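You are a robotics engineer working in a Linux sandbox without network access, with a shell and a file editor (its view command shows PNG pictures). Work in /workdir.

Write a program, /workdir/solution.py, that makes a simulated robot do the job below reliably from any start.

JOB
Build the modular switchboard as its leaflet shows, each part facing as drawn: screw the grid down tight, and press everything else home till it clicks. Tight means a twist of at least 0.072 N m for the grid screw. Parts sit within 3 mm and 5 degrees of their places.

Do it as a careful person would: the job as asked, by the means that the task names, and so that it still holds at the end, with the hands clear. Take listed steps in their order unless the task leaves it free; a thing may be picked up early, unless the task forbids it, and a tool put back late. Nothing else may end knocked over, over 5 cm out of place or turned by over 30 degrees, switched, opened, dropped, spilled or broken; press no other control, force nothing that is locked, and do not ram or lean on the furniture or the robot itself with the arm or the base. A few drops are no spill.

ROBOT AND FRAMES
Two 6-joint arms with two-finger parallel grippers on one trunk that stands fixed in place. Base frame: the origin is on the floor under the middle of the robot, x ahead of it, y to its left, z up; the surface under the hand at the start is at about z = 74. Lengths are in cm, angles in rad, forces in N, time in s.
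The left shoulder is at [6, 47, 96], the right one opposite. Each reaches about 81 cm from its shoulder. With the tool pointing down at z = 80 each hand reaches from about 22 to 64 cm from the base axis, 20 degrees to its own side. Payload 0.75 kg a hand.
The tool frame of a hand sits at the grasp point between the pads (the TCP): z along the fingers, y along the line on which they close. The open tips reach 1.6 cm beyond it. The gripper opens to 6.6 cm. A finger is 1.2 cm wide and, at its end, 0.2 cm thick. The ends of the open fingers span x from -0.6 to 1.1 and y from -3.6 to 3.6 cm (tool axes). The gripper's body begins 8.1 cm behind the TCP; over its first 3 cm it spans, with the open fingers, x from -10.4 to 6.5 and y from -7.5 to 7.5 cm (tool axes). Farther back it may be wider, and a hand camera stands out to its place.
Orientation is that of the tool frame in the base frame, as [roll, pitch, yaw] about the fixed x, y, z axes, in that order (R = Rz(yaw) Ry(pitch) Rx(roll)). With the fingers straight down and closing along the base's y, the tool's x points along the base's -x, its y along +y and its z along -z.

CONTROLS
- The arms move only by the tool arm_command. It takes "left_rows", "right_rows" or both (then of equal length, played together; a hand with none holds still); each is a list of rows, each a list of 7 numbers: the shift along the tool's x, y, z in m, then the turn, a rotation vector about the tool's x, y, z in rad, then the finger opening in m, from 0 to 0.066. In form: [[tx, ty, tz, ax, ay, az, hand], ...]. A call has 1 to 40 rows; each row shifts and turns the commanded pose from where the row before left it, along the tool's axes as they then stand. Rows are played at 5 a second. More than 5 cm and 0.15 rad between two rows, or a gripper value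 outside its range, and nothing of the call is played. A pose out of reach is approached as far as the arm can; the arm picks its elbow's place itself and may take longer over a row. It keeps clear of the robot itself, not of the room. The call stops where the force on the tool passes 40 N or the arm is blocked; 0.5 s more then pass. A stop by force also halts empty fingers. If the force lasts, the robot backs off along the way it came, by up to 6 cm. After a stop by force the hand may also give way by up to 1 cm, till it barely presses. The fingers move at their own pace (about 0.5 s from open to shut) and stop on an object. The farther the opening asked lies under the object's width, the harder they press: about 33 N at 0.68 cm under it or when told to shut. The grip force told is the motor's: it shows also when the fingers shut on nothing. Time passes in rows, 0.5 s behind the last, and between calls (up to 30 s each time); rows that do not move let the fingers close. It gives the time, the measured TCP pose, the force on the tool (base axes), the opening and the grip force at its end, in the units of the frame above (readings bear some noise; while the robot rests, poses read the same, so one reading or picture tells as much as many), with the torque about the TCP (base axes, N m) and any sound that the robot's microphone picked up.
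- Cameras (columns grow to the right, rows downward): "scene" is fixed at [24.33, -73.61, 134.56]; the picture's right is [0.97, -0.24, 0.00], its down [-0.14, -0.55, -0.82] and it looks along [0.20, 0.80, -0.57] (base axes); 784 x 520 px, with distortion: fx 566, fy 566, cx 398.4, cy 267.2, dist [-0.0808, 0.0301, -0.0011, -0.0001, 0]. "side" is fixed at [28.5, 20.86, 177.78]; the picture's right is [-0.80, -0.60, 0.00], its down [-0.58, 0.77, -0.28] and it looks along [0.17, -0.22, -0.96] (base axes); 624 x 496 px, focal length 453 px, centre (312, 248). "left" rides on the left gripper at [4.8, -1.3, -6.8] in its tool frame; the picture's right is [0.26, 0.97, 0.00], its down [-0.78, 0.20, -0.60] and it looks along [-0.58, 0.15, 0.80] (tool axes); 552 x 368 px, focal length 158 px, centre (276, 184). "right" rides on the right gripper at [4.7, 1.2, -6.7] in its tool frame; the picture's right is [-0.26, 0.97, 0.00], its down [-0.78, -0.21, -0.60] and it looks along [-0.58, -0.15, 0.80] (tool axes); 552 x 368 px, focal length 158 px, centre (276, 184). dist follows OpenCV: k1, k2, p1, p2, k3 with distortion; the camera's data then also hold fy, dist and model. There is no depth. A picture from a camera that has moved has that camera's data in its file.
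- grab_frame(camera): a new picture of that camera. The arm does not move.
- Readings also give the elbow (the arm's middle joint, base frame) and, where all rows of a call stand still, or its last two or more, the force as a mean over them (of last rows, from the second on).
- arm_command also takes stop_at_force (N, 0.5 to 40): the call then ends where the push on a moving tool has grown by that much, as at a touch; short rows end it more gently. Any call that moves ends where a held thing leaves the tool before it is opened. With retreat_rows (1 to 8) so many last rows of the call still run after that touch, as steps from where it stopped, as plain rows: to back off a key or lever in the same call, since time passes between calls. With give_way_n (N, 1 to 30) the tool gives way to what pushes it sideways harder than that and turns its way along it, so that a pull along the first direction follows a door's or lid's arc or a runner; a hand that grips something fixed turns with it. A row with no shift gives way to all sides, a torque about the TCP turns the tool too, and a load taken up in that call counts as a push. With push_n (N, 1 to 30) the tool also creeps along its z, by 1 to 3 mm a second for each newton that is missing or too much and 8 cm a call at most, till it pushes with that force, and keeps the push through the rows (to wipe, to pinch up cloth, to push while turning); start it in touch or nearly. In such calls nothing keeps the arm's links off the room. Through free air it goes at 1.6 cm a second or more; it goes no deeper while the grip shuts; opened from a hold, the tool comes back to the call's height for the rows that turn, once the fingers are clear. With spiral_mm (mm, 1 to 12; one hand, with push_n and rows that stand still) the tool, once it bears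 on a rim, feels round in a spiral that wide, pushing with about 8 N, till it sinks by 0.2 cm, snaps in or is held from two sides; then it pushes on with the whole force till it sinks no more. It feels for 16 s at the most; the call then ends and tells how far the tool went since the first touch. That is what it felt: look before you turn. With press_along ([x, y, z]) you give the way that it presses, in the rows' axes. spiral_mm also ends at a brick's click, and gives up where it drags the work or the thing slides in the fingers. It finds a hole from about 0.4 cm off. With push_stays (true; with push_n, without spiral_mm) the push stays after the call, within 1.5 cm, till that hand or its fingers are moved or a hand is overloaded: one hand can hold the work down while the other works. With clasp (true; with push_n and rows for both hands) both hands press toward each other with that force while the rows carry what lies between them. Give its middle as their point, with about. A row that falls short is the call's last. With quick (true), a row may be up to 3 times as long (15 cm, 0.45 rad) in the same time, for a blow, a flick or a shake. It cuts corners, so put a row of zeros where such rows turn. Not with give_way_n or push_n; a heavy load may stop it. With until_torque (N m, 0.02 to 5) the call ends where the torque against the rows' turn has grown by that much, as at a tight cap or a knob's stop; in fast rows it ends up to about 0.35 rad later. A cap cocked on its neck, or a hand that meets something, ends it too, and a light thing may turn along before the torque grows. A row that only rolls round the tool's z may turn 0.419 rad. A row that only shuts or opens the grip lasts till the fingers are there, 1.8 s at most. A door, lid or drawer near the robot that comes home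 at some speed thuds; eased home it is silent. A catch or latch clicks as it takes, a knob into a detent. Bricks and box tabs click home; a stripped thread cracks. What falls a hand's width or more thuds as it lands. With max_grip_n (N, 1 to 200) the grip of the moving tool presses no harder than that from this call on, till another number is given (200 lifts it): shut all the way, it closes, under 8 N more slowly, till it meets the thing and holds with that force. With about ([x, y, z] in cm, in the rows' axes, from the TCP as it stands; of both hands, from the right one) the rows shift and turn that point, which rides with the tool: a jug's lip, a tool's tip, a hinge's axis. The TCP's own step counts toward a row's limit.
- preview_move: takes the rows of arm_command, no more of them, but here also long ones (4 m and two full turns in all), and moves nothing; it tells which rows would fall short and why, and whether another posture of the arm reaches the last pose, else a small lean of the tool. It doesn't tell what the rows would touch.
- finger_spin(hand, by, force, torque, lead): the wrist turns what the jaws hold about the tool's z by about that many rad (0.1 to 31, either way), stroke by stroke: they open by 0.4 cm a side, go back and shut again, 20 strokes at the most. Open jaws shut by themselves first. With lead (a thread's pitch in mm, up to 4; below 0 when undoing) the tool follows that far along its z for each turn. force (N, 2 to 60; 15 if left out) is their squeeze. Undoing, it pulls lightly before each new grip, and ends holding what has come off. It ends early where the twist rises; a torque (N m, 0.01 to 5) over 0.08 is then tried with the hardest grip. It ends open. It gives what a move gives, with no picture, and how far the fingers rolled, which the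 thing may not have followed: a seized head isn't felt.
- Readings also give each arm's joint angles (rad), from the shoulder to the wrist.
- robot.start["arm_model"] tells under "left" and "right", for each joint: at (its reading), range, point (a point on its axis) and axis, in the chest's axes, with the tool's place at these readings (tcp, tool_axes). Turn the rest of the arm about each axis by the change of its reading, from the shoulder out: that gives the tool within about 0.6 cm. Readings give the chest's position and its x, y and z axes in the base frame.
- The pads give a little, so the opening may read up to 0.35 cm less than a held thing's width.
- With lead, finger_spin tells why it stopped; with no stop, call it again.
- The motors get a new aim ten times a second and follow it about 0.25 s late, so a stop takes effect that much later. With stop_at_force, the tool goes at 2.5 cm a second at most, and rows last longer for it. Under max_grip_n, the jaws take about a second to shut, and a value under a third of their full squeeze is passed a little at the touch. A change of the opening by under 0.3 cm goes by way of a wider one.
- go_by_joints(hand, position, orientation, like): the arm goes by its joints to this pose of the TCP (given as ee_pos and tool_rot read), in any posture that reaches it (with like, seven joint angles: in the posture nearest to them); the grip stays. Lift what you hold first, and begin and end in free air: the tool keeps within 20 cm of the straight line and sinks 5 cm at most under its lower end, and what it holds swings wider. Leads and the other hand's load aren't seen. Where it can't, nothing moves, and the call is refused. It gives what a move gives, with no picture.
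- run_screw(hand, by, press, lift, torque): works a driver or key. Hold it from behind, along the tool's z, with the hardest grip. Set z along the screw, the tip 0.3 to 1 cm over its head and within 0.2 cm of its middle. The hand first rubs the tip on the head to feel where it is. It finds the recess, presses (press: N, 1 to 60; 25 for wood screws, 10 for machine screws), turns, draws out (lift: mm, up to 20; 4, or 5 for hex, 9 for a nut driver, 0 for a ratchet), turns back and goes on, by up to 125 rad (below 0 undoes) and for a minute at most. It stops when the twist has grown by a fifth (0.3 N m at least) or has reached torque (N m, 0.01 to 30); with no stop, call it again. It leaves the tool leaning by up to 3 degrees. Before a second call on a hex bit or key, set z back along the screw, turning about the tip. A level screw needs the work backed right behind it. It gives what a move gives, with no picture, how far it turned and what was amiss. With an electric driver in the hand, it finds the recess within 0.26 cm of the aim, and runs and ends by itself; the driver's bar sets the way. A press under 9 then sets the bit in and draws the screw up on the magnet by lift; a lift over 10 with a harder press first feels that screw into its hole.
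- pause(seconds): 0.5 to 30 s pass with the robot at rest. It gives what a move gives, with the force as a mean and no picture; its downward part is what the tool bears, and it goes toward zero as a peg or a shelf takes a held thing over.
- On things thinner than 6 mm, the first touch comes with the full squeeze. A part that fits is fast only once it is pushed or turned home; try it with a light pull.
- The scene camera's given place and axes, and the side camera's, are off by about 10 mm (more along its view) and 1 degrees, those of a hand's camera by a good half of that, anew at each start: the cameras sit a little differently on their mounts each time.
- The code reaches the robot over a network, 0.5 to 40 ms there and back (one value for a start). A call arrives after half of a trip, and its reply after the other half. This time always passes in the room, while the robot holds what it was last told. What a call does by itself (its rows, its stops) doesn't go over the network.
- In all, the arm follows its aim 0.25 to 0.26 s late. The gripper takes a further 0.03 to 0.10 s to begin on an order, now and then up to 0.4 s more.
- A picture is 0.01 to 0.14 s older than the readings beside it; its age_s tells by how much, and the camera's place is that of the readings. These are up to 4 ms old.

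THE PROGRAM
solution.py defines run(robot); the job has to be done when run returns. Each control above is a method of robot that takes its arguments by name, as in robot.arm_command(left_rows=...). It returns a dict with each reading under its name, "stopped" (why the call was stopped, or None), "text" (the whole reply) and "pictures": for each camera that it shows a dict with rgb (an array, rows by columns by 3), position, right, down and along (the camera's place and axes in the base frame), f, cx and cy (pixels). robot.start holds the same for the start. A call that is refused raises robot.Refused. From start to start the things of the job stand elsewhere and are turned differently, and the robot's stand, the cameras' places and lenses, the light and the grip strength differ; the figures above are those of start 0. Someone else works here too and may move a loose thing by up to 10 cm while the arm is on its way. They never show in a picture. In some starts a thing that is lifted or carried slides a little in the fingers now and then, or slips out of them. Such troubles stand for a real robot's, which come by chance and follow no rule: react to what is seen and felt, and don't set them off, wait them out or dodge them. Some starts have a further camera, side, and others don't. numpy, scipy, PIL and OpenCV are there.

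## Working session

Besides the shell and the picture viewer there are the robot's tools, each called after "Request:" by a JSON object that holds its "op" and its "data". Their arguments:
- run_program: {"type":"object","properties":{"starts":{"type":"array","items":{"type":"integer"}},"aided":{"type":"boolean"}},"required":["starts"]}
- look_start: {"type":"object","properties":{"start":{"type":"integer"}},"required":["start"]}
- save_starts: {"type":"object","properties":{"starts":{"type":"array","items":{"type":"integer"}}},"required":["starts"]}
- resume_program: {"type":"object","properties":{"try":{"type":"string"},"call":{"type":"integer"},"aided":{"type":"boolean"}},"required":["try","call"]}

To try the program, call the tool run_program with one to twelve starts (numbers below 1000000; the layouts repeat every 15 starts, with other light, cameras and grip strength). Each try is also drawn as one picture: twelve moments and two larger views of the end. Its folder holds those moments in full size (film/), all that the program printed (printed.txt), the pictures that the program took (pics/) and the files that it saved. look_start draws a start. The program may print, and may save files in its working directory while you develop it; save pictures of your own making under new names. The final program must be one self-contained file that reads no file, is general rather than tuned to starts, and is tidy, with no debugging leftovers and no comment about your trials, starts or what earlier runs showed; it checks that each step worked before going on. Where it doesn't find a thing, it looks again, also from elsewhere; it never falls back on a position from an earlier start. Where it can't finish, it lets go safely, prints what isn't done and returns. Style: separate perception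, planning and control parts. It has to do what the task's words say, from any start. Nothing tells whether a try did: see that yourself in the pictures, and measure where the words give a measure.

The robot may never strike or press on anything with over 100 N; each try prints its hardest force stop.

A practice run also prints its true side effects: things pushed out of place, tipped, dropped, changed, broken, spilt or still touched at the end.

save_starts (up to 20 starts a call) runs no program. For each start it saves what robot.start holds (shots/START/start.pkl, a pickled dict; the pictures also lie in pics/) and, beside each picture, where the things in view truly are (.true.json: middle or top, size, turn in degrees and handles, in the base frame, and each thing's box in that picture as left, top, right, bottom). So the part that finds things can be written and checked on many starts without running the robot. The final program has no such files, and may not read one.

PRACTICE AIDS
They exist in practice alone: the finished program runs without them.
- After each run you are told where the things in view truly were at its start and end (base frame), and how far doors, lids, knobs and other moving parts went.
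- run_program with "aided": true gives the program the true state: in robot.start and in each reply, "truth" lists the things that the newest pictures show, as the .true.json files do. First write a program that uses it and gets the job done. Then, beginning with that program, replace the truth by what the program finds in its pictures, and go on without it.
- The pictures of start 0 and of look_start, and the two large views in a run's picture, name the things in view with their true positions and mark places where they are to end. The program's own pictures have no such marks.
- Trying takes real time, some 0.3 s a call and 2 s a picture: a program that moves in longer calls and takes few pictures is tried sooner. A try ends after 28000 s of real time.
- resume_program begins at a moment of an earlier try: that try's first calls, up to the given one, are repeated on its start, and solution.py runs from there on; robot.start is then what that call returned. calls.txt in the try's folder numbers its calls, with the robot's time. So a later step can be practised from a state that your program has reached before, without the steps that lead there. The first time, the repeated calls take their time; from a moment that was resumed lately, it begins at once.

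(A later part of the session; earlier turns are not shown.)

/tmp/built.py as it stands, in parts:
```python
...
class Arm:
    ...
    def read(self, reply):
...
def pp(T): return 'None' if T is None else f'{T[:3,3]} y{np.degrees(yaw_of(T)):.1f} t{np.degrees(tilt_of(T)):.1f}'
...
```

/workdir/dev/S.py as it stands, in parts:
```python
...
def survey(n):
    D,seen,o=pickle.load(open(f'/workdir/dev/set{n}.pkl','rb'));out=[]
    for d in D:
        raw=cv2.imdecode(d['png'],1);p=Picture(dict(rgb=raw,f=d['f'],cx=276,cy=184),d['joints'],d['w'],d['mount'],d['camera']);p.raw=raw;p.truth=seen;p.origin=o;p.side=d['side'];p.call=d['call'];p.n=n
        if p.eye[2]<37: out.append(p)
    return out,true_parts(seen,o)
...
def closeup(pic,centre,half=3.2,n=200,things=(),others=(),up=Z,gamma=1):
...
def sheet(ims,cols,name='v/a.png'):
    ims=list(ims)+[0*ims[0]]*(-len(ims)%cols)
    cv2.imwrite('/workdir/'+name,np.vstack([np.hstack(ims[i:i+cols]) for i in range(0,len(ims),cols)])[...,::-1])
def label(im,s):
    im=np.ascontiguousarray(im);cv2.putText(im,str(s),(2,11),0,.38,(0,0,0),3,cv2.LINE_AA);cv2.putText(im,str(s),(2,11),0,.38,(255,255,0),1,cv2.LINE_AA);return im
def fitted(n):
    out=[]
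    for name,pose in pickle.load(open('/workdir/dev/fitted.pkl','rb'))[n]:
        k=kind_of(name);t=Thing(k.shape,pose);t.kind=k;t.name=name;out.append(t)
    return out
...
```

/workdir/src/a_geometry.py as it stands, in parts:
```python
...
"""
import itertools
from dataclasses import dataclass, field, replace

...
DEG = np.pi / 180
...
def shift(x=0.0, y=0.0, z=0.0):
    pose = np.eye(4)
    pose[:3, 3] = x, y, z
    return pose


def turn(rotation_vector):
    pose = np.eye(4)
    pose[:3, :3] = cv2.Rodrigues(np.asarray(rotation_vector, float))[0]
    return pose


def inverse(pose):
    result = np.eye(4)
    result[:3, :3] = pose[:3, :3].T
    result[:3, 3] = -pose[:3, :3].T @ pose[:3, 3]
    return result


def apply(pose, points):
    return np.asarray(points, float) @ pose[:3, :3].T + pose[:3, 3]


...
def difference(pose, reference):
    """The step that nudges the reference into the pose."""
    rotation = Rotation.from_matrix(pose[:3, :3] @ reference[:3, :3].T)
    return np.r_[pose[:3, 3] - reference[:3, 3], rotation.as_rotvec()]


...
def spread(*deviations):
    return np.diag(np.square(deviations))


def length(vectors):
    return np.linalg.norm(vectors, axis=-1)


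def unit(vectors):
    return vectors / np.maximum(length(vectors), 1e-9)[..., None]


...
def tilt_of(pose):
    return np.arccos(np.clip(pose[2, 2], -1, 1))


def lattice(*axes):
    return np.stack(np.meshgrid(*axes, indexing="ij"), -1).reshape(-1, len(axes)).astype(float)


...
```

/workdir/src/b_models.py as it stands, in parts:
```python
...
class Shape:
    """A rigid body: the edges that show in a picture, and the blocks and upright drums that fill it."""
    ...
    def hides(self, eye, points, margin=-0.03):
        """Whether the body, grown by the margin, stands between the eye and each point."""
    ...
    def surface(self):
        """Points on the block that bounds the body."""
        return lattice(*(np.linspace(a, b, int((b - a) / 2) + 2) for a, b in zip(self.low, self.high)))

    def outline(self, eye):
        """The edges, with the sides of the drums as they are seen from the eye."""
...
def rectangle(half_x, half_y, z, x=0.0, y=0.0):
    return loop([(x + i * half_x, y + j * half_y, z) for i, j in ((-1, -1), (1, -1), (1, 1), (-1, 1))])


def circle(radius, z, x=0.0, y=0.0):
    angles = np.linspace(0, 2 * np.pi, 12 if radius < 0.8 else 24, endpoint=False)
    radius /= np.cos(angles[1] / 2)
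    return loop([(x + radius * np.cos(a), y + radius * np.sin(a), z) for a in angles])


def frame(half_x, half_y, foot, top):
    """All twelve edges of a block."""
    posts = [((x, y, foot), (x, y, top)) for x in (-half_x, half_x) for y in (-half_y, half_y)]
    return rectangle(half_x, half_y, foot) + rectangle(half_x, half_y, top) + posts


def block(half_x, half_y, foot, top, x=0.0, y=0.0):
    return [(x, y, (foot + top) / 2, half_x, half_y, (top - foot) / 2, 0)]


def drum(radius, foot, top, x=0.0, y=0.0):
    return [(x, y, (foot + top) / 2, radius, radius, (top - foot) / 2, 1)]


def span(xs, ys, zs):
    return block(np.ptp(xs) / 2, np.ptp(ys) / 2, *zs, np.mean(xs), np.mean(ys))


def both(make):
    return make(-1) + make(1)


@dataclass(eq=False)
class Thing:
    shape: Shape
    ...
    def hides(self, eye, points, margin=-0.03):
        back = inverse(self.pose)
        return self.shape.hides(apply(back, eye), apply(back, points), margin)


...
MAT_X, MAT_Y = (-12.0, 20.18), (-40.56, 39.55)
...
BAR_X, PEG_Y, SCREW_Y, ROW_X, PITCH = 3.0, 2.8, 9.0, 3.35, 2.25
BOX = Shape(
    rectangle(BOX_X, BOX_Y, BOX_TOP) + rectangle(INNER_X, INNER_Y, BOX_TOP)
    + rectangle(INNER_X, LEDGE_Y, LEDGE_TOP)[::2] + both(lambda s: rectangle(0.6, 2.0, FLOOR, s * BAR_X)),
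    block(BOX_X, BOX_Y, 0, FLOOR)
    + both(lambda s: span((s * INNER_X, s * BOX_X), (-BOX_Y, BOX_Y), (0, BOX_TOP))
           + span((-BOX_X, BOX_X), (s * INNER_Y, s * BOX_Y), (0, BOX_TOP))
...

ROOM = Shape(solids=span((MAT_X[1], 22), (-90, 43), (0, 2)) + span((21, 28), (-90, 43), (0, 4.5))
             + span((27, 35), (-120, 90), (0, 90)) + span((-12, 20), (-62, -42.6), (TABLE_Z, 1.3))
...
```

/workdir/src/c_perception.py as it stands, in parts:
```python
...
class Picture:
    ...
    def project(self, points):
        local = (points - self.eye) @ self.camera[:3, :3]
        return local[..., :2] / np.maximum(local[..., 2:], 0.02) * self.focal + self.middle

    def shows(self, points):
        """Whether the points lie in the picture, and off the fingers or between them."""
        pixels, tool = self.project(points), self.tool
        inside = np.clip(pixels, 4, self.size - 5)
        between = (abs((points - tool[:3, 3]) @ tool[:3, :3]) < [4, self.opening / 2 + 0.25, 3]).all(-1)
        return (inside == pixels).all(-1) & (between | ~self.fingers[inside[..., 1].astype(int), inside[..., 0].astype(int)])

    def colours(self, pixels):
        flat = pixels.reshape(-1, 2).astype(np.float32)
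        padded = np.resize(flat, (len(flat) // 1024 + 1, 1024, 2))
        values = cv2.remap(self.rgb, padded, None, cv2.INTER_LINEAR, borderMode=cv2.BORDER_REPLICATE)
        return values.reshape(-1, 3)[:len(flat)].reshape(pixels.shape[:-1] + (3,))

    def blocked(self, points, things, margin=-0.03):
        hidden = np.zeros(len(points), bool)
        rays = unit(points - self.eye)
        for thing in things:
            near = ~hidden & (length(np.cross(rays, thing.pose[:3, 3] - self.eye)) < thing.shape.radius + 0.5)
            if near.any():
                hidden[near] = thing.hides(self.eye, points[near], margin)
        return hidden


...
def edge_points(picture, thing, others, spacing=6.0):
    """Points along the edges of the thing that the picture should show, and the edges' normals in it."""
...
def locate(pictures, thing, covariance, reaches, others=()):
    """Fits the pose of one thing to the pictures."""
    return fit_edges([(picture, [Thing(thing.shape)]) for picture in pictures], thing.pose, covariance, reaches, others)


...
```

View /workdir/v/a.png

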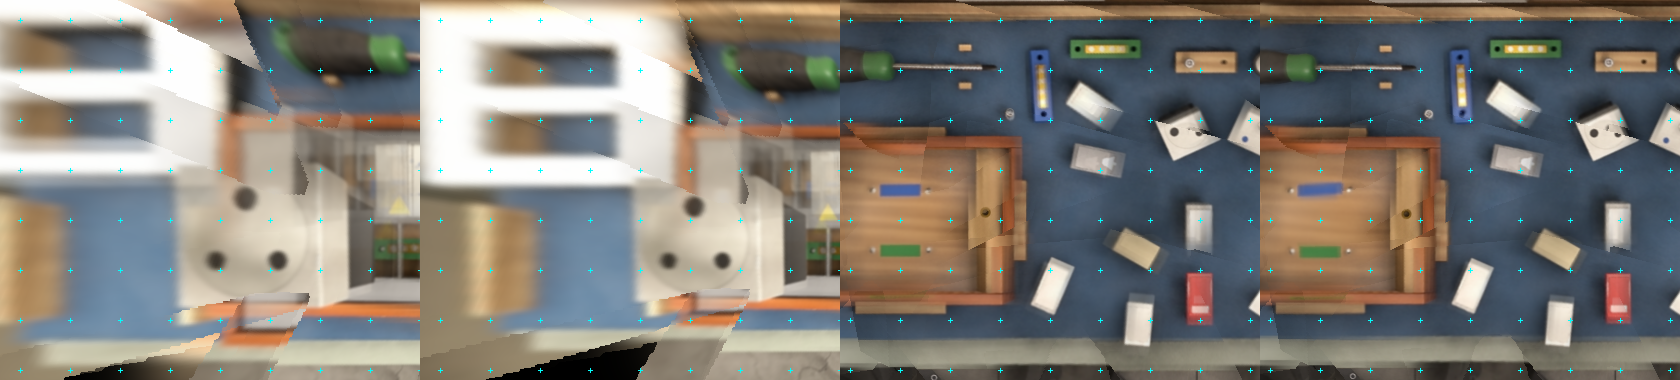

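```bash
cd /workdir && python3 - <<'E'
s=open('src/b_models.py').read()
i=s.index('@dataclass(eq=False)\nclass Kind:')
s=s[:i]+'''# Colours of level faces, as logarithms against the mat: lightness, red over blue, green over both.
WHITE, CREAM, GREY, BLACK = (0.95, 0.48, 0), (0.83, 0.7, 0.05), (0.45, 0.45, 0), (-0.35, 0.4, 0)
CRIMSON, ORANGE, YELLOW = (0, 1.6, -0.47), (0.15, 2.1, 0.25), (0.74, 1.6, 0.47)
BLUE, GREEN, STEEL, SLATE = (0.08, -0.3, -0.09), (-0.1, 0.44, 0.5), (0.6, 0.51, 0), (0.79, 0.37, 0)


def patches(colour, points, normal=Z):
    return [(*point, *normal, *colour) for point in points]


def coat(colour, half_x, half_y, z):
    """Patches on the four upright faces of a block."""
    return both(lambda s: patches(colour, [(s * half_x, 0.7 * half_y, z)], s * X)
                + patches(colour, [(0, s * half_y, z)], s * Y))


@dataclass(eq=False)
class Kind:
    """A kind of part. Its frame lies in the middle of its foot and is the work frame's way round when built in."""
    name: str
    shape: Shape
    patches: list  # spots whose colours tell it from other kinds: point, normal, colour
    grips: list  # the point between the pads, the heading of the line on which they close, the width there
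    outlines: int  # in how many turns about its z it has the same outline
    symmetry: int  # in how many of them it is the same altogether
    rocker: bool = False

    def turns(self, count):
        return [turn(2 * np.pi * i / count * Z) for i in range(count)]


class Part(Thing):
    def __init__(self, kind, pose):
        super().__init__(kind.shape, pose)
        self.kind = kind
        self.evidence = 0.0  # that a rocker switch faces this way and not the other


CAP_FOOT, CAP_TOP, ROUND = 2.3, 3.5, 12


def module(name, slots, colour, marks, edges=(), solids=(), symmetry=1, rocker=False):
    cap, body = slots * PITCH / 2 - 0.015, slots * PITCH / 2 - 0.215
    shape = Shape([*frame(1.92, body, 0, CAP_FOOT), *frame(2.25, cap, CAP_FOOT, CAP_TOP), *edges],
                  [*block(1.92, body, 0, CAP_FOOT), *block(2.25, cap, CAP_FOOT, CAP_TOP), *solids])
    spots = marks + coat(colour, 2.25, cap, 2.9) + coat(BLACK, 1.92, body, 0.8) + patches(BLACK, [(0, 0, 0)], -Z)
    return Kind(name, shape, spots, [((0, 0, 3.0), 0, 4.5), ((0, 0, 3.0), 90 * DEG, 2 * cap)], 2 * slots, symmetry, rocker)


def switch(name, colour, **options):
    plate = block(1.92, 0.9, CAP_TOP, 3.63) + block(0.6, 0.9, CAP_TOP, 3.75, 1.3) + block(0.3, 0.9, CAP_TOP, 3.83, 1.6)
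    marks = patches(WHITE, [(-0.9, 0, 3.63)]) + patches(colour, [(0.3, 0, 3.65), (1.1, 0, 3.75)])
    return module(name, 1, colour, marks, solids=plate, **options)


def bar(name, colour):
    shape = Shape(frame(0.9, 3.5, 0, 1) + frame(0.39, 2.07, 1, 1.35) + both(lambda s: circle(0.27, 1, 0, s * PEG_Y)),
                  block(0.9, 3.5, 0, 1) + block(0.39, 2.07, 1, 1.35))
    spots = (patches(colour, lattice([-0.6, 0.6], [-2.45, 2.45], [1])) + coat(colour, 0.9, 3.5, 0.5)
             + patches(colour, [(0, -1.5, 0), (0, 1.5, 0)], -Z))
    return Kind(name, shape, spots, [((0, 0, 0.8), 0, 1.8)], 2, 2)


def all_round(height, width):
    return [((0, 0, height), heading * DEG, width) for heading in range(0, 180, 30)]


def ring(radius, z, angles=(0, 90, 180, 270)):
    return [(radius * np.cos(angle * DEG), radius * np.sin(angle * DEG), z) for angle in angles]


FAN_DOTS = ring(1.76, CAP_TOP, (-120, -60, 0))
SOCKET_HOLES = [(1.16, 0, CAP_TOP), (-0.75, 0.96, CAP_TOP), (-0.75, -0.96, CAP_TOP)]
ROCKER = switch("white rocker switch", WHITE, rocker=True)
RED, BELL = switch("red power switch", CRIMSON), switch("grey bell push", GREY)
BLANK = module("cream blank", 1, CREAM, patches(CREAM, lattice([-1.2, 0, 1.2], [0], [CAP_TOP])), symmetry=2)
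AMBER = module("amber indicator", 1, WHITE,
               patches(ORANGE, ring(0.6, 3.6, (0, 180))) + patches(WHITE, ring(1.8, CAP_TOP, (0, 180))), symmetry=2)
FAN = module("fan regulator", 2, WHITE, patches(BLUE, FAN_DOTS[:2]) + patches(WHITE, SOCKET_HOLES),
             sum((circle(r, z, x, y) for r, (x, y, z) in zip((0.26, 0.22, 0.18), FAN_DOTS)), []), drum(0.3, CAP_TOP, 4.5))
SOCKET = module("socket", 2, WHITE, patches(BLACK, SOCKET_HOLES) + patches(WHITE, ring(1.2, CAP_TOP, (60, -60))),
                sum((circle(r, z, x, y) for r, (x, y, z) in zip((0.39, 0.31, 0.31), SOCKET_HOLES)), []))
BLUE_BAR, GREEN_BAR = bar("blue neutral bar", BLUE), bar("green earth bar", GREEN)
SCREW = Kind("grid screw",
             Shape(circle(0.43, 1.8) + circle(0.23, 1.8) + circle(0.18, 0), drum(0.43, 1.4, 1.8) + drum(0.18, 0, 1.4)),
             patches(STEEL, ring(0.3, 1.8)) + coat(STEEL, 0.14, 0.18, 0.7), all_round(1.6, 0.9), ROUND, ROUND)
KNOB = Kind("regulator knob", Shape(circle(1.35, 0) + circle(1.33, 1.35) + circle(0.94, 1.48), drum(1.35, 0, 1.35)),
            patches(STEEL, ring(0.5, 1.48)) + patches(BLACK, ring(1.17, 1.35)) + patches(BLACK, ring(0.8, 0), -Z),
            all_round(0.95, 2.7), ROUND, ROUND)
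ROWS = {ROW_X: [AMBER, ROCKER, ROCKER, ROCKER, FAN], -ROW_X: [RED, SOCKET, BLANK, ROCKER, BELL]}


def slots():
    """Each module's kind, the middle of its slot in the grid and half the slot's width."""
    for x, kinds in ROWS.items():
        y = 3 * PITCH
        for kind in kinds:
            half = round(2 * kind.shape.high[1] / PITCH) * PITCH / 2
            yield kind, x, y - half, half - 0.135
            y -= 2 * half


GRID = Kind("module grid", Shape(
    rectangle(7.01, 10.28, 0.5) + both(lambda s: circle(0.24, 0.5, 0, s * SCREW_Y))
    + sum((rectangle(2.0, half, 0.5, x, y) for _, x, y, half in slots()), []),
    block(1.35, 10.26, 0, 0.5) + both(lambda s: span((s * 5.35, s * 7), (-10.26, 10.26), (0, 0.5))
                                      + span((-7, 7), (s * 6.615, s * 10.26), (0, 0.5)))
    + sum((block(2.1, 0.135, 0, 0.5, x, y + half + 0.135) for _, x, y, half in slots() if y < 5), [])),
    patches(SLATE, lattice([-4, 4], [-8.5, 8.5], [0.5])) + patches(YELLOW, [(0, 0, 0.5)]),
    [((0, PITCH / 2, 0.1), 0, 2.7), ((0, -PITCH / 2, 0.1), 0, 2.7)], 2, 1)
COVER = Kind("cover plate", Shape(
    frame(8.2, 11.6, 0, 0.7) + both(lambda s: rectangle(2.31, 6.81, 0.7, s * ROW_X)),
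    block(1.04, 11.6, 0, 0.7) + both(lambda s: span((s * 5.66, s * 8.2), (-11.6, 11.6), (0, 0.7))
                                     + span((-8.2, 8.2), (s * 6.81, s * 11.6), (0, 0.7)))),
    patches(WHITE, lattice([-7, 0, 7], [-9, 0, 9], [0.7])), [((0, 0, 0.8), 0, 2.08)], 2, 2)
'''
s=s.replace('''ROOM = Shape(''','''RACK_TOP, HOLDER_FLOOR = 2.2, 0.5
CHOCKS = span((-9.3, 9.3), (-4.6, 4.6), (0, 1.2)) + span((-4.1, 4.1), (-12.6, 12.6), (0, 1.2))
RACKS = both(lambda s: sum((block(5.8, 1.0, 0, RACK_TOP, x, 27 + 8.5 * s) for x in (-4, 11.6)), []))
DRIVER = block(2.1, 5.4, 0, 3.1, 15.3, 5.5) + block(0.4, 5, 0, 1.9, 15.3, -4.7) + block(2.2, 0.7, 0, 1.6, 15.3, -6.6)
HOLDER = block(1.0, 3.0, 0, 1.25, 15.7, -30.4)
FITTINGS = Shape(solids=both(lambda s: block(0.65, 4.6, 0, 1.2, 8.65 * s) + block(4.1, 0.65, 0, 1.2, 0, 11.9 * s))
                 + RACKS + DRIVER + HOLDER)

ROOM = Shape(''').replace("CHOCKS = span((-9.3, 9.3), (-4.6, 4.6), (0, 1.2)) + span((-4.1, 4.1), (-12.6, 12.6), (0, 1.2))\n","CHOCKS = both(lambda s: block(0.65, 4.6, 0, 1.2, 8.65 * s) + block(4.1, 0.65, 0, 1.2, 0, 11.9 * s))\n").replace("""FITTINGS = Shape(solids=both(lambda s: block(0.65, 4.6, 0, 1.2, 8.65 * s) + block(4.1, 0.65, 0, 1.2, 0, 11.9 * s))
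                 + RACKS""","FITTINGS = Shape(solids=CHOCKS + RACKS")
open('src/b_models.py','w').write(s)

s=open('src/a_geometry.py').read()
s=s.replace("import itertools\n","import functools\nimport itertools\n")
open('src/a_geometry.py','w').write(s)

s=open('src/c_perception.py').read()
s=s.replace('''    def blocked(self, points, things, margin=-0.03):''','''    def tones(self, points):
        """Logarithms of the colours at the points: lightness, red over blue, green over both."""
        return np.log(self.colours(self.project(points)) + 8) @ np.array([[1 / 3] * 3, [1, 0, -1], [-0.5, 1, -0.5]]).T

    @functools.cached_property
    def mat_tone(self):
        points = lattice(np.arange(MAT_X[0] + 0.7, MAT_X[1]), np.arange(MAT_Y[0] + 0.5, MAT_Y[1]), [0])
        points = points[self.shows(points)]
        points = points[~self.blocked(points, [Thing(BOX)], 0.3)]
        tones = self.tones(points[np.argsort(length(points - self.eye))])
        tones = tones[tones[:, 1] < -0.15][:300]
        return np.median(tones, 0) if len(tones) > 10 else np.array([4.4, -0.35, 0.01])

    def blocked(self, points, things, margin=-0.03):''')
s+='''

def colour_miss(pictures, part, others):
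    """How badly the colours of the part's patches match the pictures, from 0 to 1."""
    spots = np.array(part.kind.patches)
    points, normals = apply(part.pose, spots[:, :3]), spots[:, 3:6] @ part.pose[:3, :3].T
    upright = 1 - np.maximum(normals[:, 2:], 0)
    expected = spots[:, 6:] - upright * [0.9, 0, 0]
    tolerance = [0.25, 0.09, 0.04] + upright * [0.3, 0.1, 0.02] + length(spots[:, 6:] - WHITE)[:, None] * [0.05, 0.05, 0]
    tolerance += abs(spots[:, 6:] - WHITE) * [0, 0.35, 0.35] + length(spots[:, 7:] - WHITE[1:])[:, None] * [0.1, 0, 0.05]
    misses, weights = np.zeros(len(spots)), np.zeros(len(spots))
    for picture in pictures:
        sight = picture.eye - points
        weight = picture.shows(points) * np.maximum((unit(sight) * normals).sum(1) - 0.3, 0) * (20 / length(sight)) ** 3
        weight *= ~picture.blocked(points + 0.05 * normals, [part, *others])
        squares = (((picture.tones(points) - picture.mat_tone - expected) / tolerance) ** 2).sum(1)
        misses, weights = misses + weight * squares / (squares + 4), weights + weight
    counts = np.minimum(weights, 0.5 * weights.max()) * (1 - 0.7 * upright[:, 0])
    return float(counts @ (misses / (weights + 1e-9)) / counts.sum()) if counts.any() else 1.0


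def rocker_evidence(pictures, part, others):
    """The log odds that a rocker's raised end, whose walls lie in shade, is where its pose has it."""
    evidence = 0.0
    for picture in pictures:
        side = np.sign(apply(inverse(part.pose), picture.eye)[1])
        xs = np.r_[np.linspace(1.0, 1.75, 6), -np.linspace(1.0, 1.75, 6)]
        wall, top = (apply(part.pose, lattice(xs, [side * y], [z])) for y, z in ((0.9, 3.65), (0.45, 3.77)))
        foot, head, along = picture.project(apply(part.pose, [(1.4, 0, 3.5), (1.4, 0, 3.8), (0, 0, 3.5)]))
        width = abs(np.linalg.det([head - foot, unit(along - foot)]))
        if width > 0.7 and picture.shows(wall).all() and not picture.blocked(wall, others, 0.1).any():
            shade = (picture.tones(top) - picture.tones(wall))[:, 0] @ np.sign(xs) / 6
            evidence += np.clip(50 * (width - 0.4) * shade, -12, 12)
    return evidence


CELL = 0.125


def edge_field(pictures, low, high, height, things):
    """How edges run on a level plane where the pictures agree: complex numbers at twice their normals' angle."""
    rows, columns = np.ceil(np.subtract(high, low) / CELL / 4).astype(int)
    coarse = lattice(low[0] + CELL * (4 * np.arange(rows) + 1.5), low[1] + CELL * (4 * np.arange(columns) + 1.5), [height])
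    plane = np.array([[0, CELL, low[0]], [CELL, 0, low[1]], [0, 0, height], [0, 0, 1]])
    size = 4 * columns, 4 * rows
    total, weights = np.zeros(size[::-1], np.complex64), 0.02
    for picture in pictures:
        distance = length(coarse - picture.eye)
        weight = picture.shows(coarse) * (distance < 36) * (picture.eye[2] - height) / distance * (15 / distance) ** 2
        weight[weight > 0] *= ~picture.blocked(coarse[weight > 0], things)
        if weight.max() > 0:
            lens = np.array([[picture.focal, 0, picture.middle[0]], [0, picture.focal, picture.middle[1]], Z])
            flat = cv2.warpPerspective(picture.rgb, lens @ inverse(picture.camera)[:3] @ plane, size,
                                       flags=cv2.WARP_INVERSE_MAP | cv2.INTER_LINEAR, borderMode=cv2.BORDER_REPLICATE)
            slopes = cv2.Scharr(flat, -1, 0, 1, scale=1 / 32) + 1j * cv2.Scharr(flat, -1, 1, 0, scale=1 / 32)
            squares = np.einsum("ijk,ijk->ij", slopes, slopes)
            weight = cv2.resize(np.maximum(weight, 0).reshape(rows, columns).astype(np.float32), size)
            total += squares * (weight / (abs(squares) + 60))
            weights += weight
    return total / weights


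def top_outline(shape, pose):
    """The main edges of a shape as seen from above: their height, and points and directions as complex numbers."""
    eye = apply(inverse(pose), 6 * shape.radius * Z)
    points, ways = [], []
    for start, end in shape.outline(eye):
        way = pose[:3, :3] @ (end - start)
        count = int(length(way[:2]) / 0.05)
        points += [start + (i + 0.5) / count * (end - start) for i in range(count)]
        ways += [unit(way[:2])] * count
    shown = ~shape.hides(eye, np.array(points))
    points, ways = apply(pose, points)[shown], np.array(ways)[shown]
    height = np.percentile(points[:, 2], 55, method="nearest")
    level = abs(points[:, 2] - height) < 0.3
    return round(height, 2), points[level, :2] @ [1, 1j], ways[level] @ [1, 1j]


def outline_matches(field, points, ways, sector, count):
    """The places (from the field's corner) and the yaws within the sector at which an outline lies best."""
    radius = abs(points).max()
    stride = 4 if radius > 8 else 1
    cell = stride * CELL
    field = field.reshape(len(field) // stride, stride, -1, stride).mean((1, 3))
    half = int(radius / cell) + 3
    yaws = np.linspace(0, sector, int(sector * radius / (2.5 * cell)) + 1, endpoint=False)
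    best, best_yaw = np.full(field.shape, -1.0, np.float32), np.zeros(field.shape)
    for yaw in yaws:
        spots, pattern = points * np.exp(1j * yaw) / cell, np.zeros((2 * half + 1,) * 2, np.complex64)
        np.add.at(pattern, tuple(np.round([spots.real, spots.imag]).astype(int) + half), -ways ** 2 * np.exp(2j * yaw))
        match = sum(cv2.filter2D(np.ascontiguousarray(of(field)), -1, np.ascontiguousarray(of(pattern)),
                                 borderType=cv2.BORDER_CONSTANT) for of in (np.real, np.imag)) / len(points)
        best, best_yaw = np.maximum(best, match), np.where(match > best, yaw, best_yaw)
    peaks = np.argwhere((best == cv2.dilate(best, np.ones((13, 13)))) & (best > 0.2 / stride ** 0.5))
    peaks = peaks[np.argsort(-best[tuple(peaks.T)])[:count]]
    return [(peak * cell + (cell - CELL) / 2, best_yaw[tuple(peak)]) for peak in peaks]


def resting_poses(kind, tipped):
    """The ways in which a part lies on a level plane, with the turn after which each looks the same from above."""
    if not tipped:
        return [(shift(), 2 * np.pi / kind.outlines)]
    poses = []
    for rotation, repeats in ((np.pi * X, kind.outlines), (np.pi / 2 * X, 1), (np.pi / 2 * Y, 1))[:2 + (kind.outlines == 2)]:
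        corners = apply(turn(rotation), kind.shape.edges.reshape(-1, 3))
        middle = (corners.min(0) + corners.max(0)) / 2
        poses.append((shift(-middle[0], -middle[1], -corners[:, 2].min()) @ turn(rotation), 2 * np.pi / repeats))
    return poses


def nearest_pictures(pictures, thing, count):
    points = apply(thing.pose, thing.shape.surface())
    worth = np.array([p.shows(points).mean() / length(p.eye - points.mean(0)) ** 2 for p in pictures])
    return [pictures[i] for i in np.argsort(-worth)[:count] if worth[i] > max(0.25 * worth.max(), 3e-4)]


def examine(pictures, kind, pose, others):
    """Fits a part of this kind near the pose and turns it the right way round. Gives it with a mark of 1 at best."""
    pictures = nearest_pictures(pictures, Thing(kind.shape, pose), 6)
    turns = kind.turns(kind.outlines)[:kind.outlines // kind.symmetry]
    if min(colour_miss(pictures, Part(kind, pose @ t), others) for t in turns) > 0.62:
        return 0.0, None
    tilt = 0.01 if tilt_of(pose) < 0.05 else 0.1
    scale = pictures[0].focal / length(pictures[0].eye - pose[:3, 3])
    reaches = [reach for reach in (9, 6, 4) if reach < scale * (0.3 + 0.04 * kind.shape.radius)] + [3, 2]
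    covariance = spread(0.3, 0.3, 0.03 + 2 * tilt, tilt, tilt, 0.1)
    pose = locate(pictures, Thing(kind.shape, pose), covariance, reaches, others).pose
    marked = []
    for t in turns:
        fit = locate(pictures, Thing(kind.shape, pose @ t), covariance / 4, [2], others)
        part = Part(kind, fit.pose)
        part.evidence = rocker_evidence(pictures, part, others) if kind.rocker else 0.0
        marked.append((fit.found / (fit.sought + 3) - 0.8 * colour_miss(pictures, part, others) + 0.2, part))
    return max(marked, key=lambda entry: (entry[1].evidence, entry[0]))


def overlap(part, others):
    core = apply(part.pose, (part.shape.surface() + part.shape.surface().mean(0)) / 2)
    return any(other.distance(core).min() < 0 or part.distance(apply(other.pose, other.shape.centres)).min() < 0
               for other in others)


def find_parts(pictures, kinds, areas, things, tipped=False):
    """Finds parts of these kinds, each at most as often as it is listed, that rest on the areas (low, high, z)."""
    found, fields = [], {}
    for _, group in itertools.groupby(sorted(kinds, key=lambda k: -k.shape.radius), lambda k: k.shape.radius > 2.5):
        wanted, marked, known = list(group), [], [*things, *found]
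        for kind, area in itertools.product(dict.fromkeys(wanted), range(len(areas))):
            low, high, z = np.subtract(areas[area][0], 4), np.add(areas[area][1], 4), areas[area][2]
            for rest, sector in resting_poses(kind, tipped):
                height, points, ways = top_outline(kind.shape, rest)
                if (area, height) not in fields:
                    fields[area, height] = edge_field(pictures, low, high, z + height, known)
                count = int(np.clip(np.prod(high - low) / 60, 4, 14))
                for place, yaw in outline_matches(fields[area, height], points, ways, sector, count):
                    pose = shift(*low + place, z) @ turn(yaw * Z) @ rest
                    if (place > 3).all() and (place < high - low - 3).all():
                        marked.append(examine(pictures, kind, pose, known))
        for mark, part in sorted(marked, key=lambda entry: -entry[0]):
            if mark > 0.4: part.mark = mark; part.all = marked  #dbg
            if mark > 0.5 and part.kind in wanted and not overlap(part, [t for t in (*things, *found) if isinstance(t, Part)]):
                wanted.remove(part.kind)
                found.append(part)
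    return found
'''
open('src/c_perception.py','w').write(s)
E
cat > dev/t2.py <<'E'
from dev.S import *
KINDS=[BLUE_BAR,GREEN_BAR,GRID,SCREW,SCREW,*sum(ROWS.values(),[]),COVER,KNOB]
AREAS=[((-12,-41),(20,40),0),((-15,-41),(-12,40),-1.2),((15,-33),(16.5,-28),.5)]
for n in (list(map(int,sys.argv[1:])) or SETS):
    P=survey(n)[0];T=fitted(n);t0=time.time();fix=[Thing(BOX)]
    F=find_parts(P,[GRID,COVER],[((-12,14),(20,40),2.2)],fix)
    F+=find_parts(P,[k for k in KINDS if k not in(GRID,COVER)],AREAS,fix+F)
    print(n,len(F),round(time.time()-t0),end=': ')
    for f in F:
        c=[t for t in T if t.kind is f.kind and length(t.pose[:3,3]-f.pose[:3,3])<.5]
        ok=c and min(length(difference(f.pose@r,c[0].pose)[3:]) for r in f.kind.turns(f.kind.symmetry))<(.3 if f.kind.symmetry>2 else .05)
        rival=max([m for m,p in f.all if p and p.kind is not f.kind and length(p.pose[:3,3]-f.pose[:3,3])<1.5]+[0])
        else_=max([m for m,p in f.all if p and p.kind is f.kind and not any(length(p.pose[:2,3]-g.pose[:2,3])<1.5 for g in F)]+[0])
        print(f'{f.kind.name.split()[1 if f.kind is not SOCKET else 0][:4]} {f.mark*100:.0f}/{rival*100:.0f}/{else_*100:.0f}'+(f'e{f.evidence:.0f}' if f.kind.rocker else '')+('' if ok else f' BAD {pp(f.pose)}'),end=', ')
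    print([t.name for t in T if not any(length(t.pose[:3,3]-f.pose[:3,3])<.5 for f in F)])
E
python3 -m dev.t2
```

```text
15 17 16: grid 107/14/37, plat 97/35/57, rock 109/84/17e46, rock 109/90/17e42, neut 107/0/50, blan 105/71/28, eart 101/0/28, powe 100/0/0, bell 99/86/25, rock 99/76/17e6, regu 99/80/0, indi 97/26/17, rock 96/78/17e20, sock 95/75/32, knob 91/0/48 BAD [  5.95 -14.34  -0.04] y-0.2 t0.2, scre 86/0/0, scre 68/0/0, []
17 16 16: grid 110/22/45, plat 97/36/53, regu 108/88/22, rock 105/90/19e12, rock 103/83/19e25, blan 102/80/35, powe 98/0/0, rock 96/79/19e25, neut 95/0/44, indi 93/0/15, bell 90/85/35, sock 89/65/17, eart 83/0/37, rock 82/67/19e21, knob 76/0/0, scre 62/0/13, ['grid screw']
18 17 16: grid 106/13/44, plat 102/32/47, rock 111/94/52e24, rock 104/89/52e24, eart 103/0/25, blan 100/76/37, rock 97/81/52e21, indi 97/0/31, sock 95/77/12, bell 94/78/40, powe 91/0/20, regu 91/66/17, rock 91/84/52e10, neut 88/0/71, knob 87/23/39, scre 72/0/44, scre 67/0/44, []
21 17 16: grid 112/22/35, plat 108/35/53, blan 105/63/39, rock 104/84/12e25, bell 104/98/23, eart 103/0/46, regu 102/41/27, rock 102/85/12e6, rock 102/81/12e37, neut 96/0/50, sock 95/73/2, indi 93/0/18, rock 91/74/12e23, powe 86/0/0, knob 78/20/54, scre 77/14/30, scre 75/0/30, []
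22 17 17: grid 111/24/39, plat 104/38/57, regu 110/36/29, blan 110/15/43, neut 105/0/71, eart 103/0/0, bell 103/99/45, rock 102/82/48e16, sock 98/79/14, rock 97/81/48e24, rock 96/71/48e0, rock 91/73/48e29, indi 87/14/29, powe 87/0/14, scre 77/0/48, knob 74/0/59, scre 73/0/48, []
26 17 17: grid 110/16/39, plat 106/38/62, rock 115/94/45e32, blan 113/67/27, rock 108/84/45e12, rock 107/90/45e34, neut 107/0/58, sock 106/76/3, rock 106/81/45e24, eart 103/0/33, regu 103/79/24, bell 96/78/32, indi 96/19/21, powe 85/0/9, knob 98/0/54, scre 86/0/64, scre 75/0/64, []
27 17 17: grid 101/17/34, plat 97/37/55, regu 109/86/20, neut 108/0/75, eart 108/0/57, blan 105/72/20, bell 105/87/22, rock 102/79/12e20, rock 102/81/12e22, sock 99/75/4, rock 99/80/12e24, rock 98/79/12e36, powe 91/0/0, indi 82/0/7, knob 96/27/22, scre 83/0/35, scre 62/0/35, []
40 17 18: grid 108/31/38, plat 92/36/56, rock 110/86/68e33, powe 105/0/35, rock 105/84/68e3, blan 104/57/53, rock 103/83/68e12, indi 102/18/46, rock 101/78/68e13, regu 101/47/25, neut 100/0/49, eart 98/0/26, sock 91/70/5, bell 60/66/49, knob 86/0/19, scre 77/0/63, scre 68/0/63, []
```

```bash
cd /workdir && cat > dev/t3.py <<'E'
from dev.S import *
KINDS=[BLUE_BAR,GREEN_BAR,GRID,SCREW,SCREW,*sum(ROWS.values(),[]),COVER,KNOB]
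AREAS=[((-12,-41),(20,40),0),((-15,-41),(-12,40),-1.2),((15,-33),(16.5,-28),.5)]
ims=[]
for n in (17,18,22,26,40):
    P=survey(n)[0];T=fitted(n);t0=time.time();fix=[Thing(BOX)]
    F=find_parts(P,[GRID,COVER],[((-12,14),(20,40),2.2)],fix)
    F+=find_parts(P,[k for k in KINDS if k not in(GRID,COVER)],AREAS,fix+F)
    L=[(m,p) for al in (F[3].all,F[-1].all) for m,p in al if m>.56 and not any(length(p.pose[:2,3]-g.pose[:2,3])<1.5 for g in F)]
    L+=[(-1,t) for t in T if (t.kind is SCREW and n==17) or (t.kind is BELL and n==40)]
    for m,p in L:
        V=nearest_pictures(P,p,3)
        for v in V[:1 if m>0 else 3]: ims.append(label(closeup(v,apply(p.pose,[0,0,p.shape.high[2]/2]),p.shape.radius,160,[p]),f'{n} {p.kind.name[:9]} {m:.2f} {p.pose[0,3]:.0f},{p.pose[1,3]:.0f}'))
sheet(ims[:40],8)
E
python3 -m dev.t3
```

```text
(no output)
```

View /workdir/v/a.png

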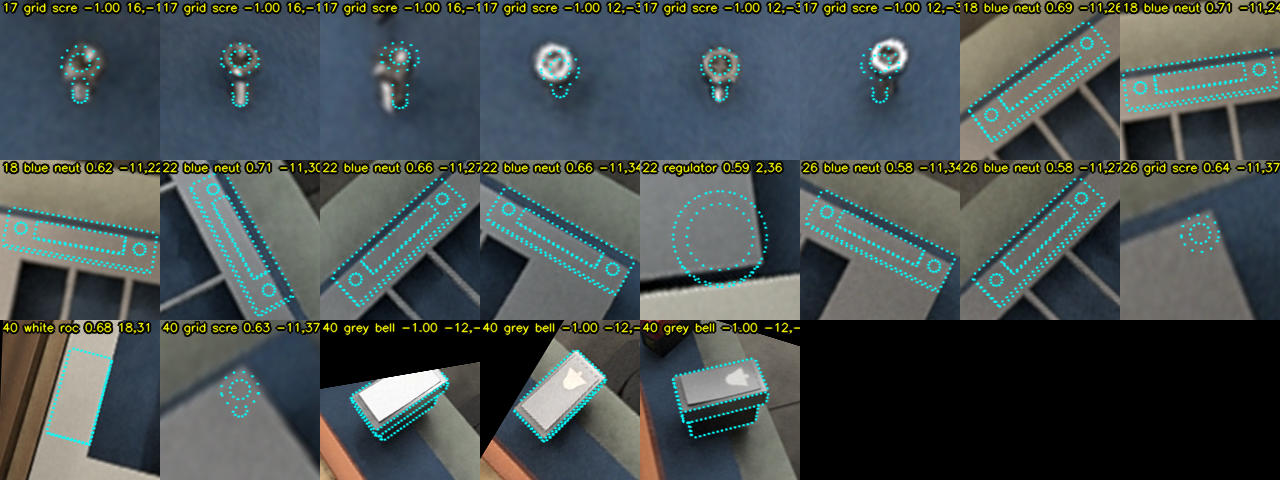

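```bash
cd /workdir && python3 - <<'E'
s=open('src/b_models.py').read()
i=s.index('# Colours of level faces');j=s.index('def patches(')
s=s[:i]+'''# Colours of level faces, as logarithms against the mat (lightness, red over blue, green over both), and their leeway.
WHITE = (0.95, 0.48, 0.00, 0.18, 0.09, 0.04)
CREAM = (0.83, 0.70, 0.05, 0.20, 0.10, 0.04)
SLATE = (0.79, 0.37, 0.00, 0.25, 0.10, 0.04)
STEEL = (0.50, 0.48, 0.00, 0.55, 0.14, 0.04)
GREY = (0.47, 0.45, 0.00, 0.27, 0.09, 0.04)
BLACK = (-0.35, 0.40, 0.00, 0.40, 0.20, 0.06)
CRIMSON = (0.05, 1.50, -0.44, 0.50, 0.60, 0.20)
ORANGE = (0.15, 2.10, 0.25, 0.40, 0.70, 0.25)
YELLOW = (0.74, 1.60, 0.47, 0.30, 0.45, 0.20)
GREEN = (-0.10, 0.44, 0.50, 0.30, 0.20, 0.18)
BLUE = (0.08, -0.30, -0.09, 0.35, 0.25, 0.05)


'''+s[j:]
open('src/b_models.py','w').write(s)
s=open('src/c_perception.py').read()
i=s.index('    expected = spots[:, 6:] - upright');j=s.index('    misses, weights = np.zeros(len(spots))')
s=s[:i]+'''    expected, tolerance = spots[:, 6:9] - upright * [0.9, 0, 0], spots[:, 9:] + upright * [0.3, 0.1, 0.02]
'''+s[j:]
s=s.replace('''    marked = []
    for t in turns:''','''    unhidden = sum(len(edge_points(picture, Thing(kind.shape, pose), [])[0]) for picture in pictures)
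    marked = []
    for t in turns:''').replace("fit.found / (fit.sought + 3) - 0.8 * colour_miss(pictures, part, others) + 0.2","fit.found / max(fit.sought + 3, 0.75 * unhidden) + 0.25 - colour_miss(pictures, part, others)").replace("> 0.62:","> 0.66:")
open('src/c_perception.py','w').write(s)
E
(python3 -m dev.t2 15 17 18 21 > /tmp/a &  python3 -m dev.t2 22 26 27 40 >/tmp/b; wait); cat /tmp/a /tmp/b
```

```text
15 17 17: grid 107/2/29, plat 91/27/53, rock 111/82/4e46, rock 110/89/4e42, neut 105/0/12, powe 103/0/0, blan 102/64/5, bell 102/78/17, eart 101/0/0, rock 99/72/4e6, sock 98/74/30, indi 97/7/6, rock 94/74/4e20, regu 93/76/0, scre 98/0/25, knob 97/0/20 BAD [  5.95 -14.34  -0.04] y-0.2 t0.2, scre 82/0/25, []
17 16 17: grid 111/12/38, plat 93/29/48, rock 107/82/6e25, rock 106/89/6e12, regu 105/91/8, powe 100/0/0, rock 97/77/6e25, sock 92/64/18, indi 91/0/2, neut 90/0/2, blan 87/75/11, bell 87/76/27, eart 82/0/0, rock 81/64/6e21, knob 83/0/5, scre 77/0/17, ['grid screw']
18 17 19: grid 104/0/38, plat 101/26/44, rock 112/92/52e24, rock 105/87/52e24, eart 104/0/0, sock 97/76/2, indi 97/0/25, rock 96/79/52e21, bell 94/67/39, powe 93/0/14, blan 88/71/9, regu 88/68/4, rock 87/83/52e10, neut 77/0/0, knob 97/38/14, scre 87/0/48, scre 79/0/48, []
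21 17 18: grid 112/6/27, plat 109/27/51, rock 107/83/0e25, bell 106/92/16, rock 103/78/0e37, rock 103/83/0e6, eart 103/0/0, regu 101/38/20, blan 99/53/16, sock 98/73/8, indi 93/0/8, rock 89/68/0e23, neut 88/0/0, powe 87/1/0, knob 88/36/30, scre 88/0/29, scre 86/12/29, []
22 17 17: grid 111/12/30, plat 100/30/52, regu 113/35/22, blan 107/55/16, eart 106/0/0, rock 105/80/49e16, sock 103/77/7, bell 102/92/38, neut 100/0/0, rock 98/68/49e0, rock 92/76/49e24, indi 88/0/22, powe 86/0/9, rock 83/64/49e29, scre 91/0/40, scre 87/0/40, knob 85/0/17, []
26 17 19: grid 110/5/30, plat 102/30/58, rock 118/93/41e32, blan 116/58/2, sock 111/78/1, rock 109/79/41e24, rock 107/87/41e34, rock 106/77/41e12, eart 105/0/0, neut 104/0/0, regu 102/80/16, bell 99/69/23, indi 97/0/11, powe 84/0/0, knob 104/0/11, scre 98/0/24, scre 89/0/24, []
27 17 18: grid 101/7/27, plat 94/29/50, eart 110/0/0, bell 108/77/14, regu 106/85/8, rock 104/77/0e20, sock 103/71/0, rock 102/78/0e22, neut 102/0/3, blan 100/66/0, rock 96/76/0e24, rock 92/71/0e36, powe 89/0/0, indi 83/0/0, knob 103/42/0, scre 97/0/27, scre 80/0/27, []
40 17 18: grid 109/0/29, plat 87/29/51, rock 112/83/65e33, powe 106/0/28, rock 105/80/65e12, blan 105/48/26, rock 104/80/65e3, indi 103/0/39, rock 102/75/65e13, regu 100/46/18, eart 99/0/0, sock 94/70/3, neut 92/0/0, bell 52/55/44, scre 96/0/29, knob 90/0/4, scre 84/0/29, []
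```

```bash
cd /workdir && cat dev/x4.py dev/x5.py dev/x6.py | cut -c1-260; sed -n 1,12p dev/x_old.py | cut -c1-240; grep -v ' look ' runs/018_start1/say.txt runs/018_start1/printed.txt 2>/dev/null | cut -d: -f2- | cut -c1-260 | tail -25
```

```text
def experiment(robot):
    J=resumed(robot,1);L,R=J.arms;out=[]
    g=shift(-2,-8,12)@FINGERS_DOWN;R.go(shift(z=3)@g,keep_lead=False);R.go(g,.3)
    for size,n in ((.002,12),(.004,8),(.008,6),(.012,5),(.018,4),(.03,3),(.06,2),(.12,1)):
        q=[]
        for k in range(8):
            c=R.linkage.pose(R.q+R.lead);a=R.linkage.pose(R.q)
            R.command([R.linkage.joints(shift(*(unit(np.array([-1,-.3,-.5]))*size*(i+1)))@c) for i in range(n)]);q.append(difference(R.linkage.pose(R.q),a))
        say(size,n,'mean mm/mrad',np.mean(q,0)*[10,10,10,1e3,1e3,1e3],'sd',np.std(q,0)*[10,10,10,1e3,1e3,1e3])
    for size,n in ((.0001,8),(.0004,6),(.0015,3),(.004,2)):
        q=[]
        for k in range(6):
            a=R.linkage.pose(R.q)
            R.command([R.q+R.lead+np.eye(6)[5]*size*(i+1) for i in range(n)]);q.append(difference(R.linkage.pose(R.q),a))
        say('rot',size*1e3,n,'mean mm/mrad',np.mean(q,0)*[10,10,10,1e3,1e3,1e3],'sd',np.std(q,0)*[10,10,10,1e3,1e3,1e3])
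def experiment(robot):
    J=resumed(robot,1);L,R=J.arms;arm=R
    def gbj(q,tag):
        T=arm.linkage.pose(q);t=arm.reply['clock'];q0=arm.q
        try: arm.read(robot.go_by_joints(hand=arm.side,position=T[:3,3].tolist(),orientation=Rotation.from_matrix(T[:3,:3]).as_euler('xyz').tolist(),like=np.insert(q,2,0).tolist()))
        except robot.Refused: return
        arm.lead=q-arm.q
        say(tag,f'{arm.reply["clock"]-t:.1f}s','asked',((q-q0)*1e3).round(),'lead',(arm.lead*1e3).round(),difference(arm.linkage.pose(arm.q),T)[:3],arm.force,arm.reply['stopped'])
    g=shift(-2,-8,14)@FINGERS_DOWN;Q=arm.calibration.joints
    gbj(Q(g),'far');say(arm.reply['text'][-300:]);gbj(Q(g),'same');gbj(arm.q,'here')
    for d in ((0,0,3),(0,0,0),(0,0,-1),(0,0,-2),(.3,0,-2),(-.3,0,-2),(0,.3,-2),(0,-.3,-2),(2,2,-2),(0,0,-2),(-2,-2,-2),(0,0,-2)): gbj(Q(shift(*d)@g),d)
    arm.read(robot.pause(seconds=3));say((Q(shift(0,0,-2)@g)-arm.q)*1e3)
    arm.read(robot.pause(seconds=6));say((Q(shift(0,0,-2)@g)-arm.q)*1e3)
def experiment(robot):
    J=Job(robot);rng=np.random.default_rng(int(robot.start['right_ee_pos'][0]*100));D=[]
    for a in J.arms: a.go(shift(z=4)@a.tool);a.go(a.rest)
    def gbj(q,tag):
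        T=arm.linkage.pose(q);q0=arm.q
        arm.read(robot.go_by_joints(hand=arm.side,position=T[:3,3].tolist(),orientation=Rotation.from_matrix(T[:3,:3]).as_euler('xyz').tolist(),like=np.insert(q,2,0).tolist()))
        arm.lead=q-arm.q;D.append((arm.side,tag,q0,q,arm.q))
    for arm in J.arms:
        K=arm.linkage;o=np.sign(K.shoulder[1]);n=0
        while n<9:
            T=shift(rng.uniform(28,52),o*rng.uniform(-8,35),rng.uniform(88,92))@turn([*rng.normal(0,.2,2),0])@turn(rng.uniform(-2,2)*Z)@FINGERS_DOWN
            if not strain(arm,arm.calibration.base@T)<3: continue
            n+=1;arm.go(arm.calibration.base@shift(z=4)@T,keep_lead=False)
            gbj(K.joints(shift(z=4)@T),'sync')
            for rows in (3,10):
                for d in ([0,0,-3],[*rng.normal(0,1.5,2),0],[0,0,4]):
                    C=K.pose(arm.q+arm.lead);q0=arm.q;A=[K.joints(shift(*np.array(d)*(i+1)/rows)@C) for i in range(rows)]
                    arm.command(A);D.append((arm.side,f'rows{rows}',q0,A[-1],arm.q))
                gbj(K.joints(shift(z=4)@T),'sync')
            s=rng.choice([-1,1],6)
            for sg in (1,-1):
                gbj(arm.q+arm.lead+sg*s*np.array([.015,.04,.03,.02,.02,.02]),'big')
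                for k in range(3): gbj(arm.q+arm.lead+sg*s*.004,'step')
        arm.go(arm.rest)
    _pk.dump(D,open('fric.pkl','wb'))
BOXES={0:(50.2,2),8:(50.2,2),1:(40.2,2),2:(40.2,7),4:(40.2,7),5:(40.2,7),9:(40.2,7),13:(40.2,7),3:(45.2,2),14:(45.2,2),6:(40.2,-3),10:(40.2,-3),7:(40.2,17),11:(45.2,17),12:(40.2,12)}
def origin(arm):
    o=arm.calibration.values[12:15];return np.array([round((o[0]-.2)/5)*5+.2,round((o[1]-2)/5)*5+2,75.2])
def truth(J,name,arm,cam=None):
    if cam: J.robot.grab_frame(camera=cam)
    out=[]
    for t in J.robot.truth:
        if name in t['name']:
            out.append(shift(*(np.r_[t['centre'][:2],t['foot_top_z'][0]]-origin(arm)))@turn((t['yaw']+90)*DEG*Z))
    return out
def tell(J,name,arm,cam=None):
    if cam: J.robot.grab_frame(camera=cam)
[28]   screw z 3.35 25 36 in hand [-0.08  0.02  1.52] box [-0.04 -0.06 -0.02] y-0.4 t0.1 axis [-0.03 -9.02  4.8 ] lead [ 2.54  3.27 -6.21  3.16  3.73 -4.23]
[29] turn tip [-0.11 -8.47  4.76]  F [0.4 1.6 0.1] T [-0.04, 0.14, -0.01] w 0.78 g 24.4 []
[29]    2.6 314.7
[30]   screw z 3.33 27 31 in hand [-0.14 -0.03  1.46] box [0.05 0.01 0.01] y-0.5 t0.1 axis [ 0.03 -8.86  4.77] lead [ 2.17 -0.98  0.9   0.83  3.24  0.01]
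[30]    truth grid screw [-0.1 -9.   4.2] foot/top [3.3 5.1] yaw 20.0 tilt 0
[30]    truth grid screw [ 14.7 -12.8   0.9] foot/top [0.  1.8] yaw 120.0 tilt 0
[32]   screw z 3.26 29 37 in hand [-0.21  0.09  1.59] box [-0.09 -0.06 -0.04] y-0.3 t0.1 axis [ 0.04 -8.91  4.77] lead [ 2.05  1.88 -4.49  3.5   7.7  -7.85]
[33] turn tip [-0.08 -8.45  4.74]  F [-0.6 -2.1  0. ] T [0.15, -0.02, -0.02] w 0.81 g 20.7 []
[33]    2.6 322.5
[34]   screw z 3.24 26 33 in hand [-0.16 -0.04  1.54] box [0.04 0.   0.02] y-0.5 t0.2 axis [ 0.03 -8.84  4.77] lead [ 2.37  0.02 -0.98  0.1   5.94  3.4 ]
[34]    truth grid screw [-0.1 -9.   4.1] foot/top [3.2 5. ] yaw 84.0 tilt 0
[34]    truth grid screw [ 14.7 -12.8   0.9] foot/top [0.  1.8] yaw 120.0 tilt 0
[36]   screw z 3.2 29 36 in hand [-0.1   0.08  1.65] box [-0.07 -0.04 -0.03] y-0.3 t0.1 axis [-0.06 -8.95  4.77] lead [  1.27   2.    -4.92   2.98   4.28 -10.97]
[37] turn tip [-0.09 -8.46  4.76]  F [2.4 3.2 0.5] T [-0.06, 0.15, 0.02] w 0.81 g 17.6 []
[37]    2.6 333.5
[38]   screw z 3.24 28 34 in hand [-0.14 -0.03  1.55] box [ 0.05  0.01 -0.  ] y-0.5 t0.1 axis [ 0.02 -8.86  4.75] lead [ 0.59 -0.61 -0.39  5.03  4.52  0.48]
[38]    truth grid screw [-0.1 -9.   4.1] foot/top [3.2 5. ] yaw -12.0 tilt 0
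[38]    truth grid screw [ 14.7 -12.8   0.9] foot/top [0.  1.8] yaw 120.0 tilt 0
[40]   screw z 3.18 25 36 in hand [-0.19  0.04  1.66] box [-0.06 -0.06 -0.04] y-0.4 t0.1 axis [ 0.05 -8.97  4.74] lead [ 2.85  2.45 -6.62  3.57  8.82 -5.77]
[41] turn tip [ 0.33 -9.36  4.76]  F [-2.2 -1.7  0.3] T [-0.01, -0.2, -0.1] w 0.78 g 18.9 ['stopped in row 6 (right hand): the torque grew by the amount asked; the commanded pose is now the measured one']
[41]    -1.49 340.7
[42]   screw z 3.52 21 36 in hand [-0.36 -0.04  1.27] box [-0.02 -0.01  0.02] y-0.6 t0.1 axis [ 0.12 -9.31  4.76] lead [ 2.91  3.08 -5.75 -0.39  0.88  2.77]
[42]    truth grid screw [-0.1 -8.9  4.1] foot/top [3.2 5. ] yaw -13.0 tilt 0
[42]    truth grid screw [ 14.7 -12.8   0.9] foot/top [0.  1.8] yaw 120.0 tilt 0
[42] real 130.75 cpu 0.64
```

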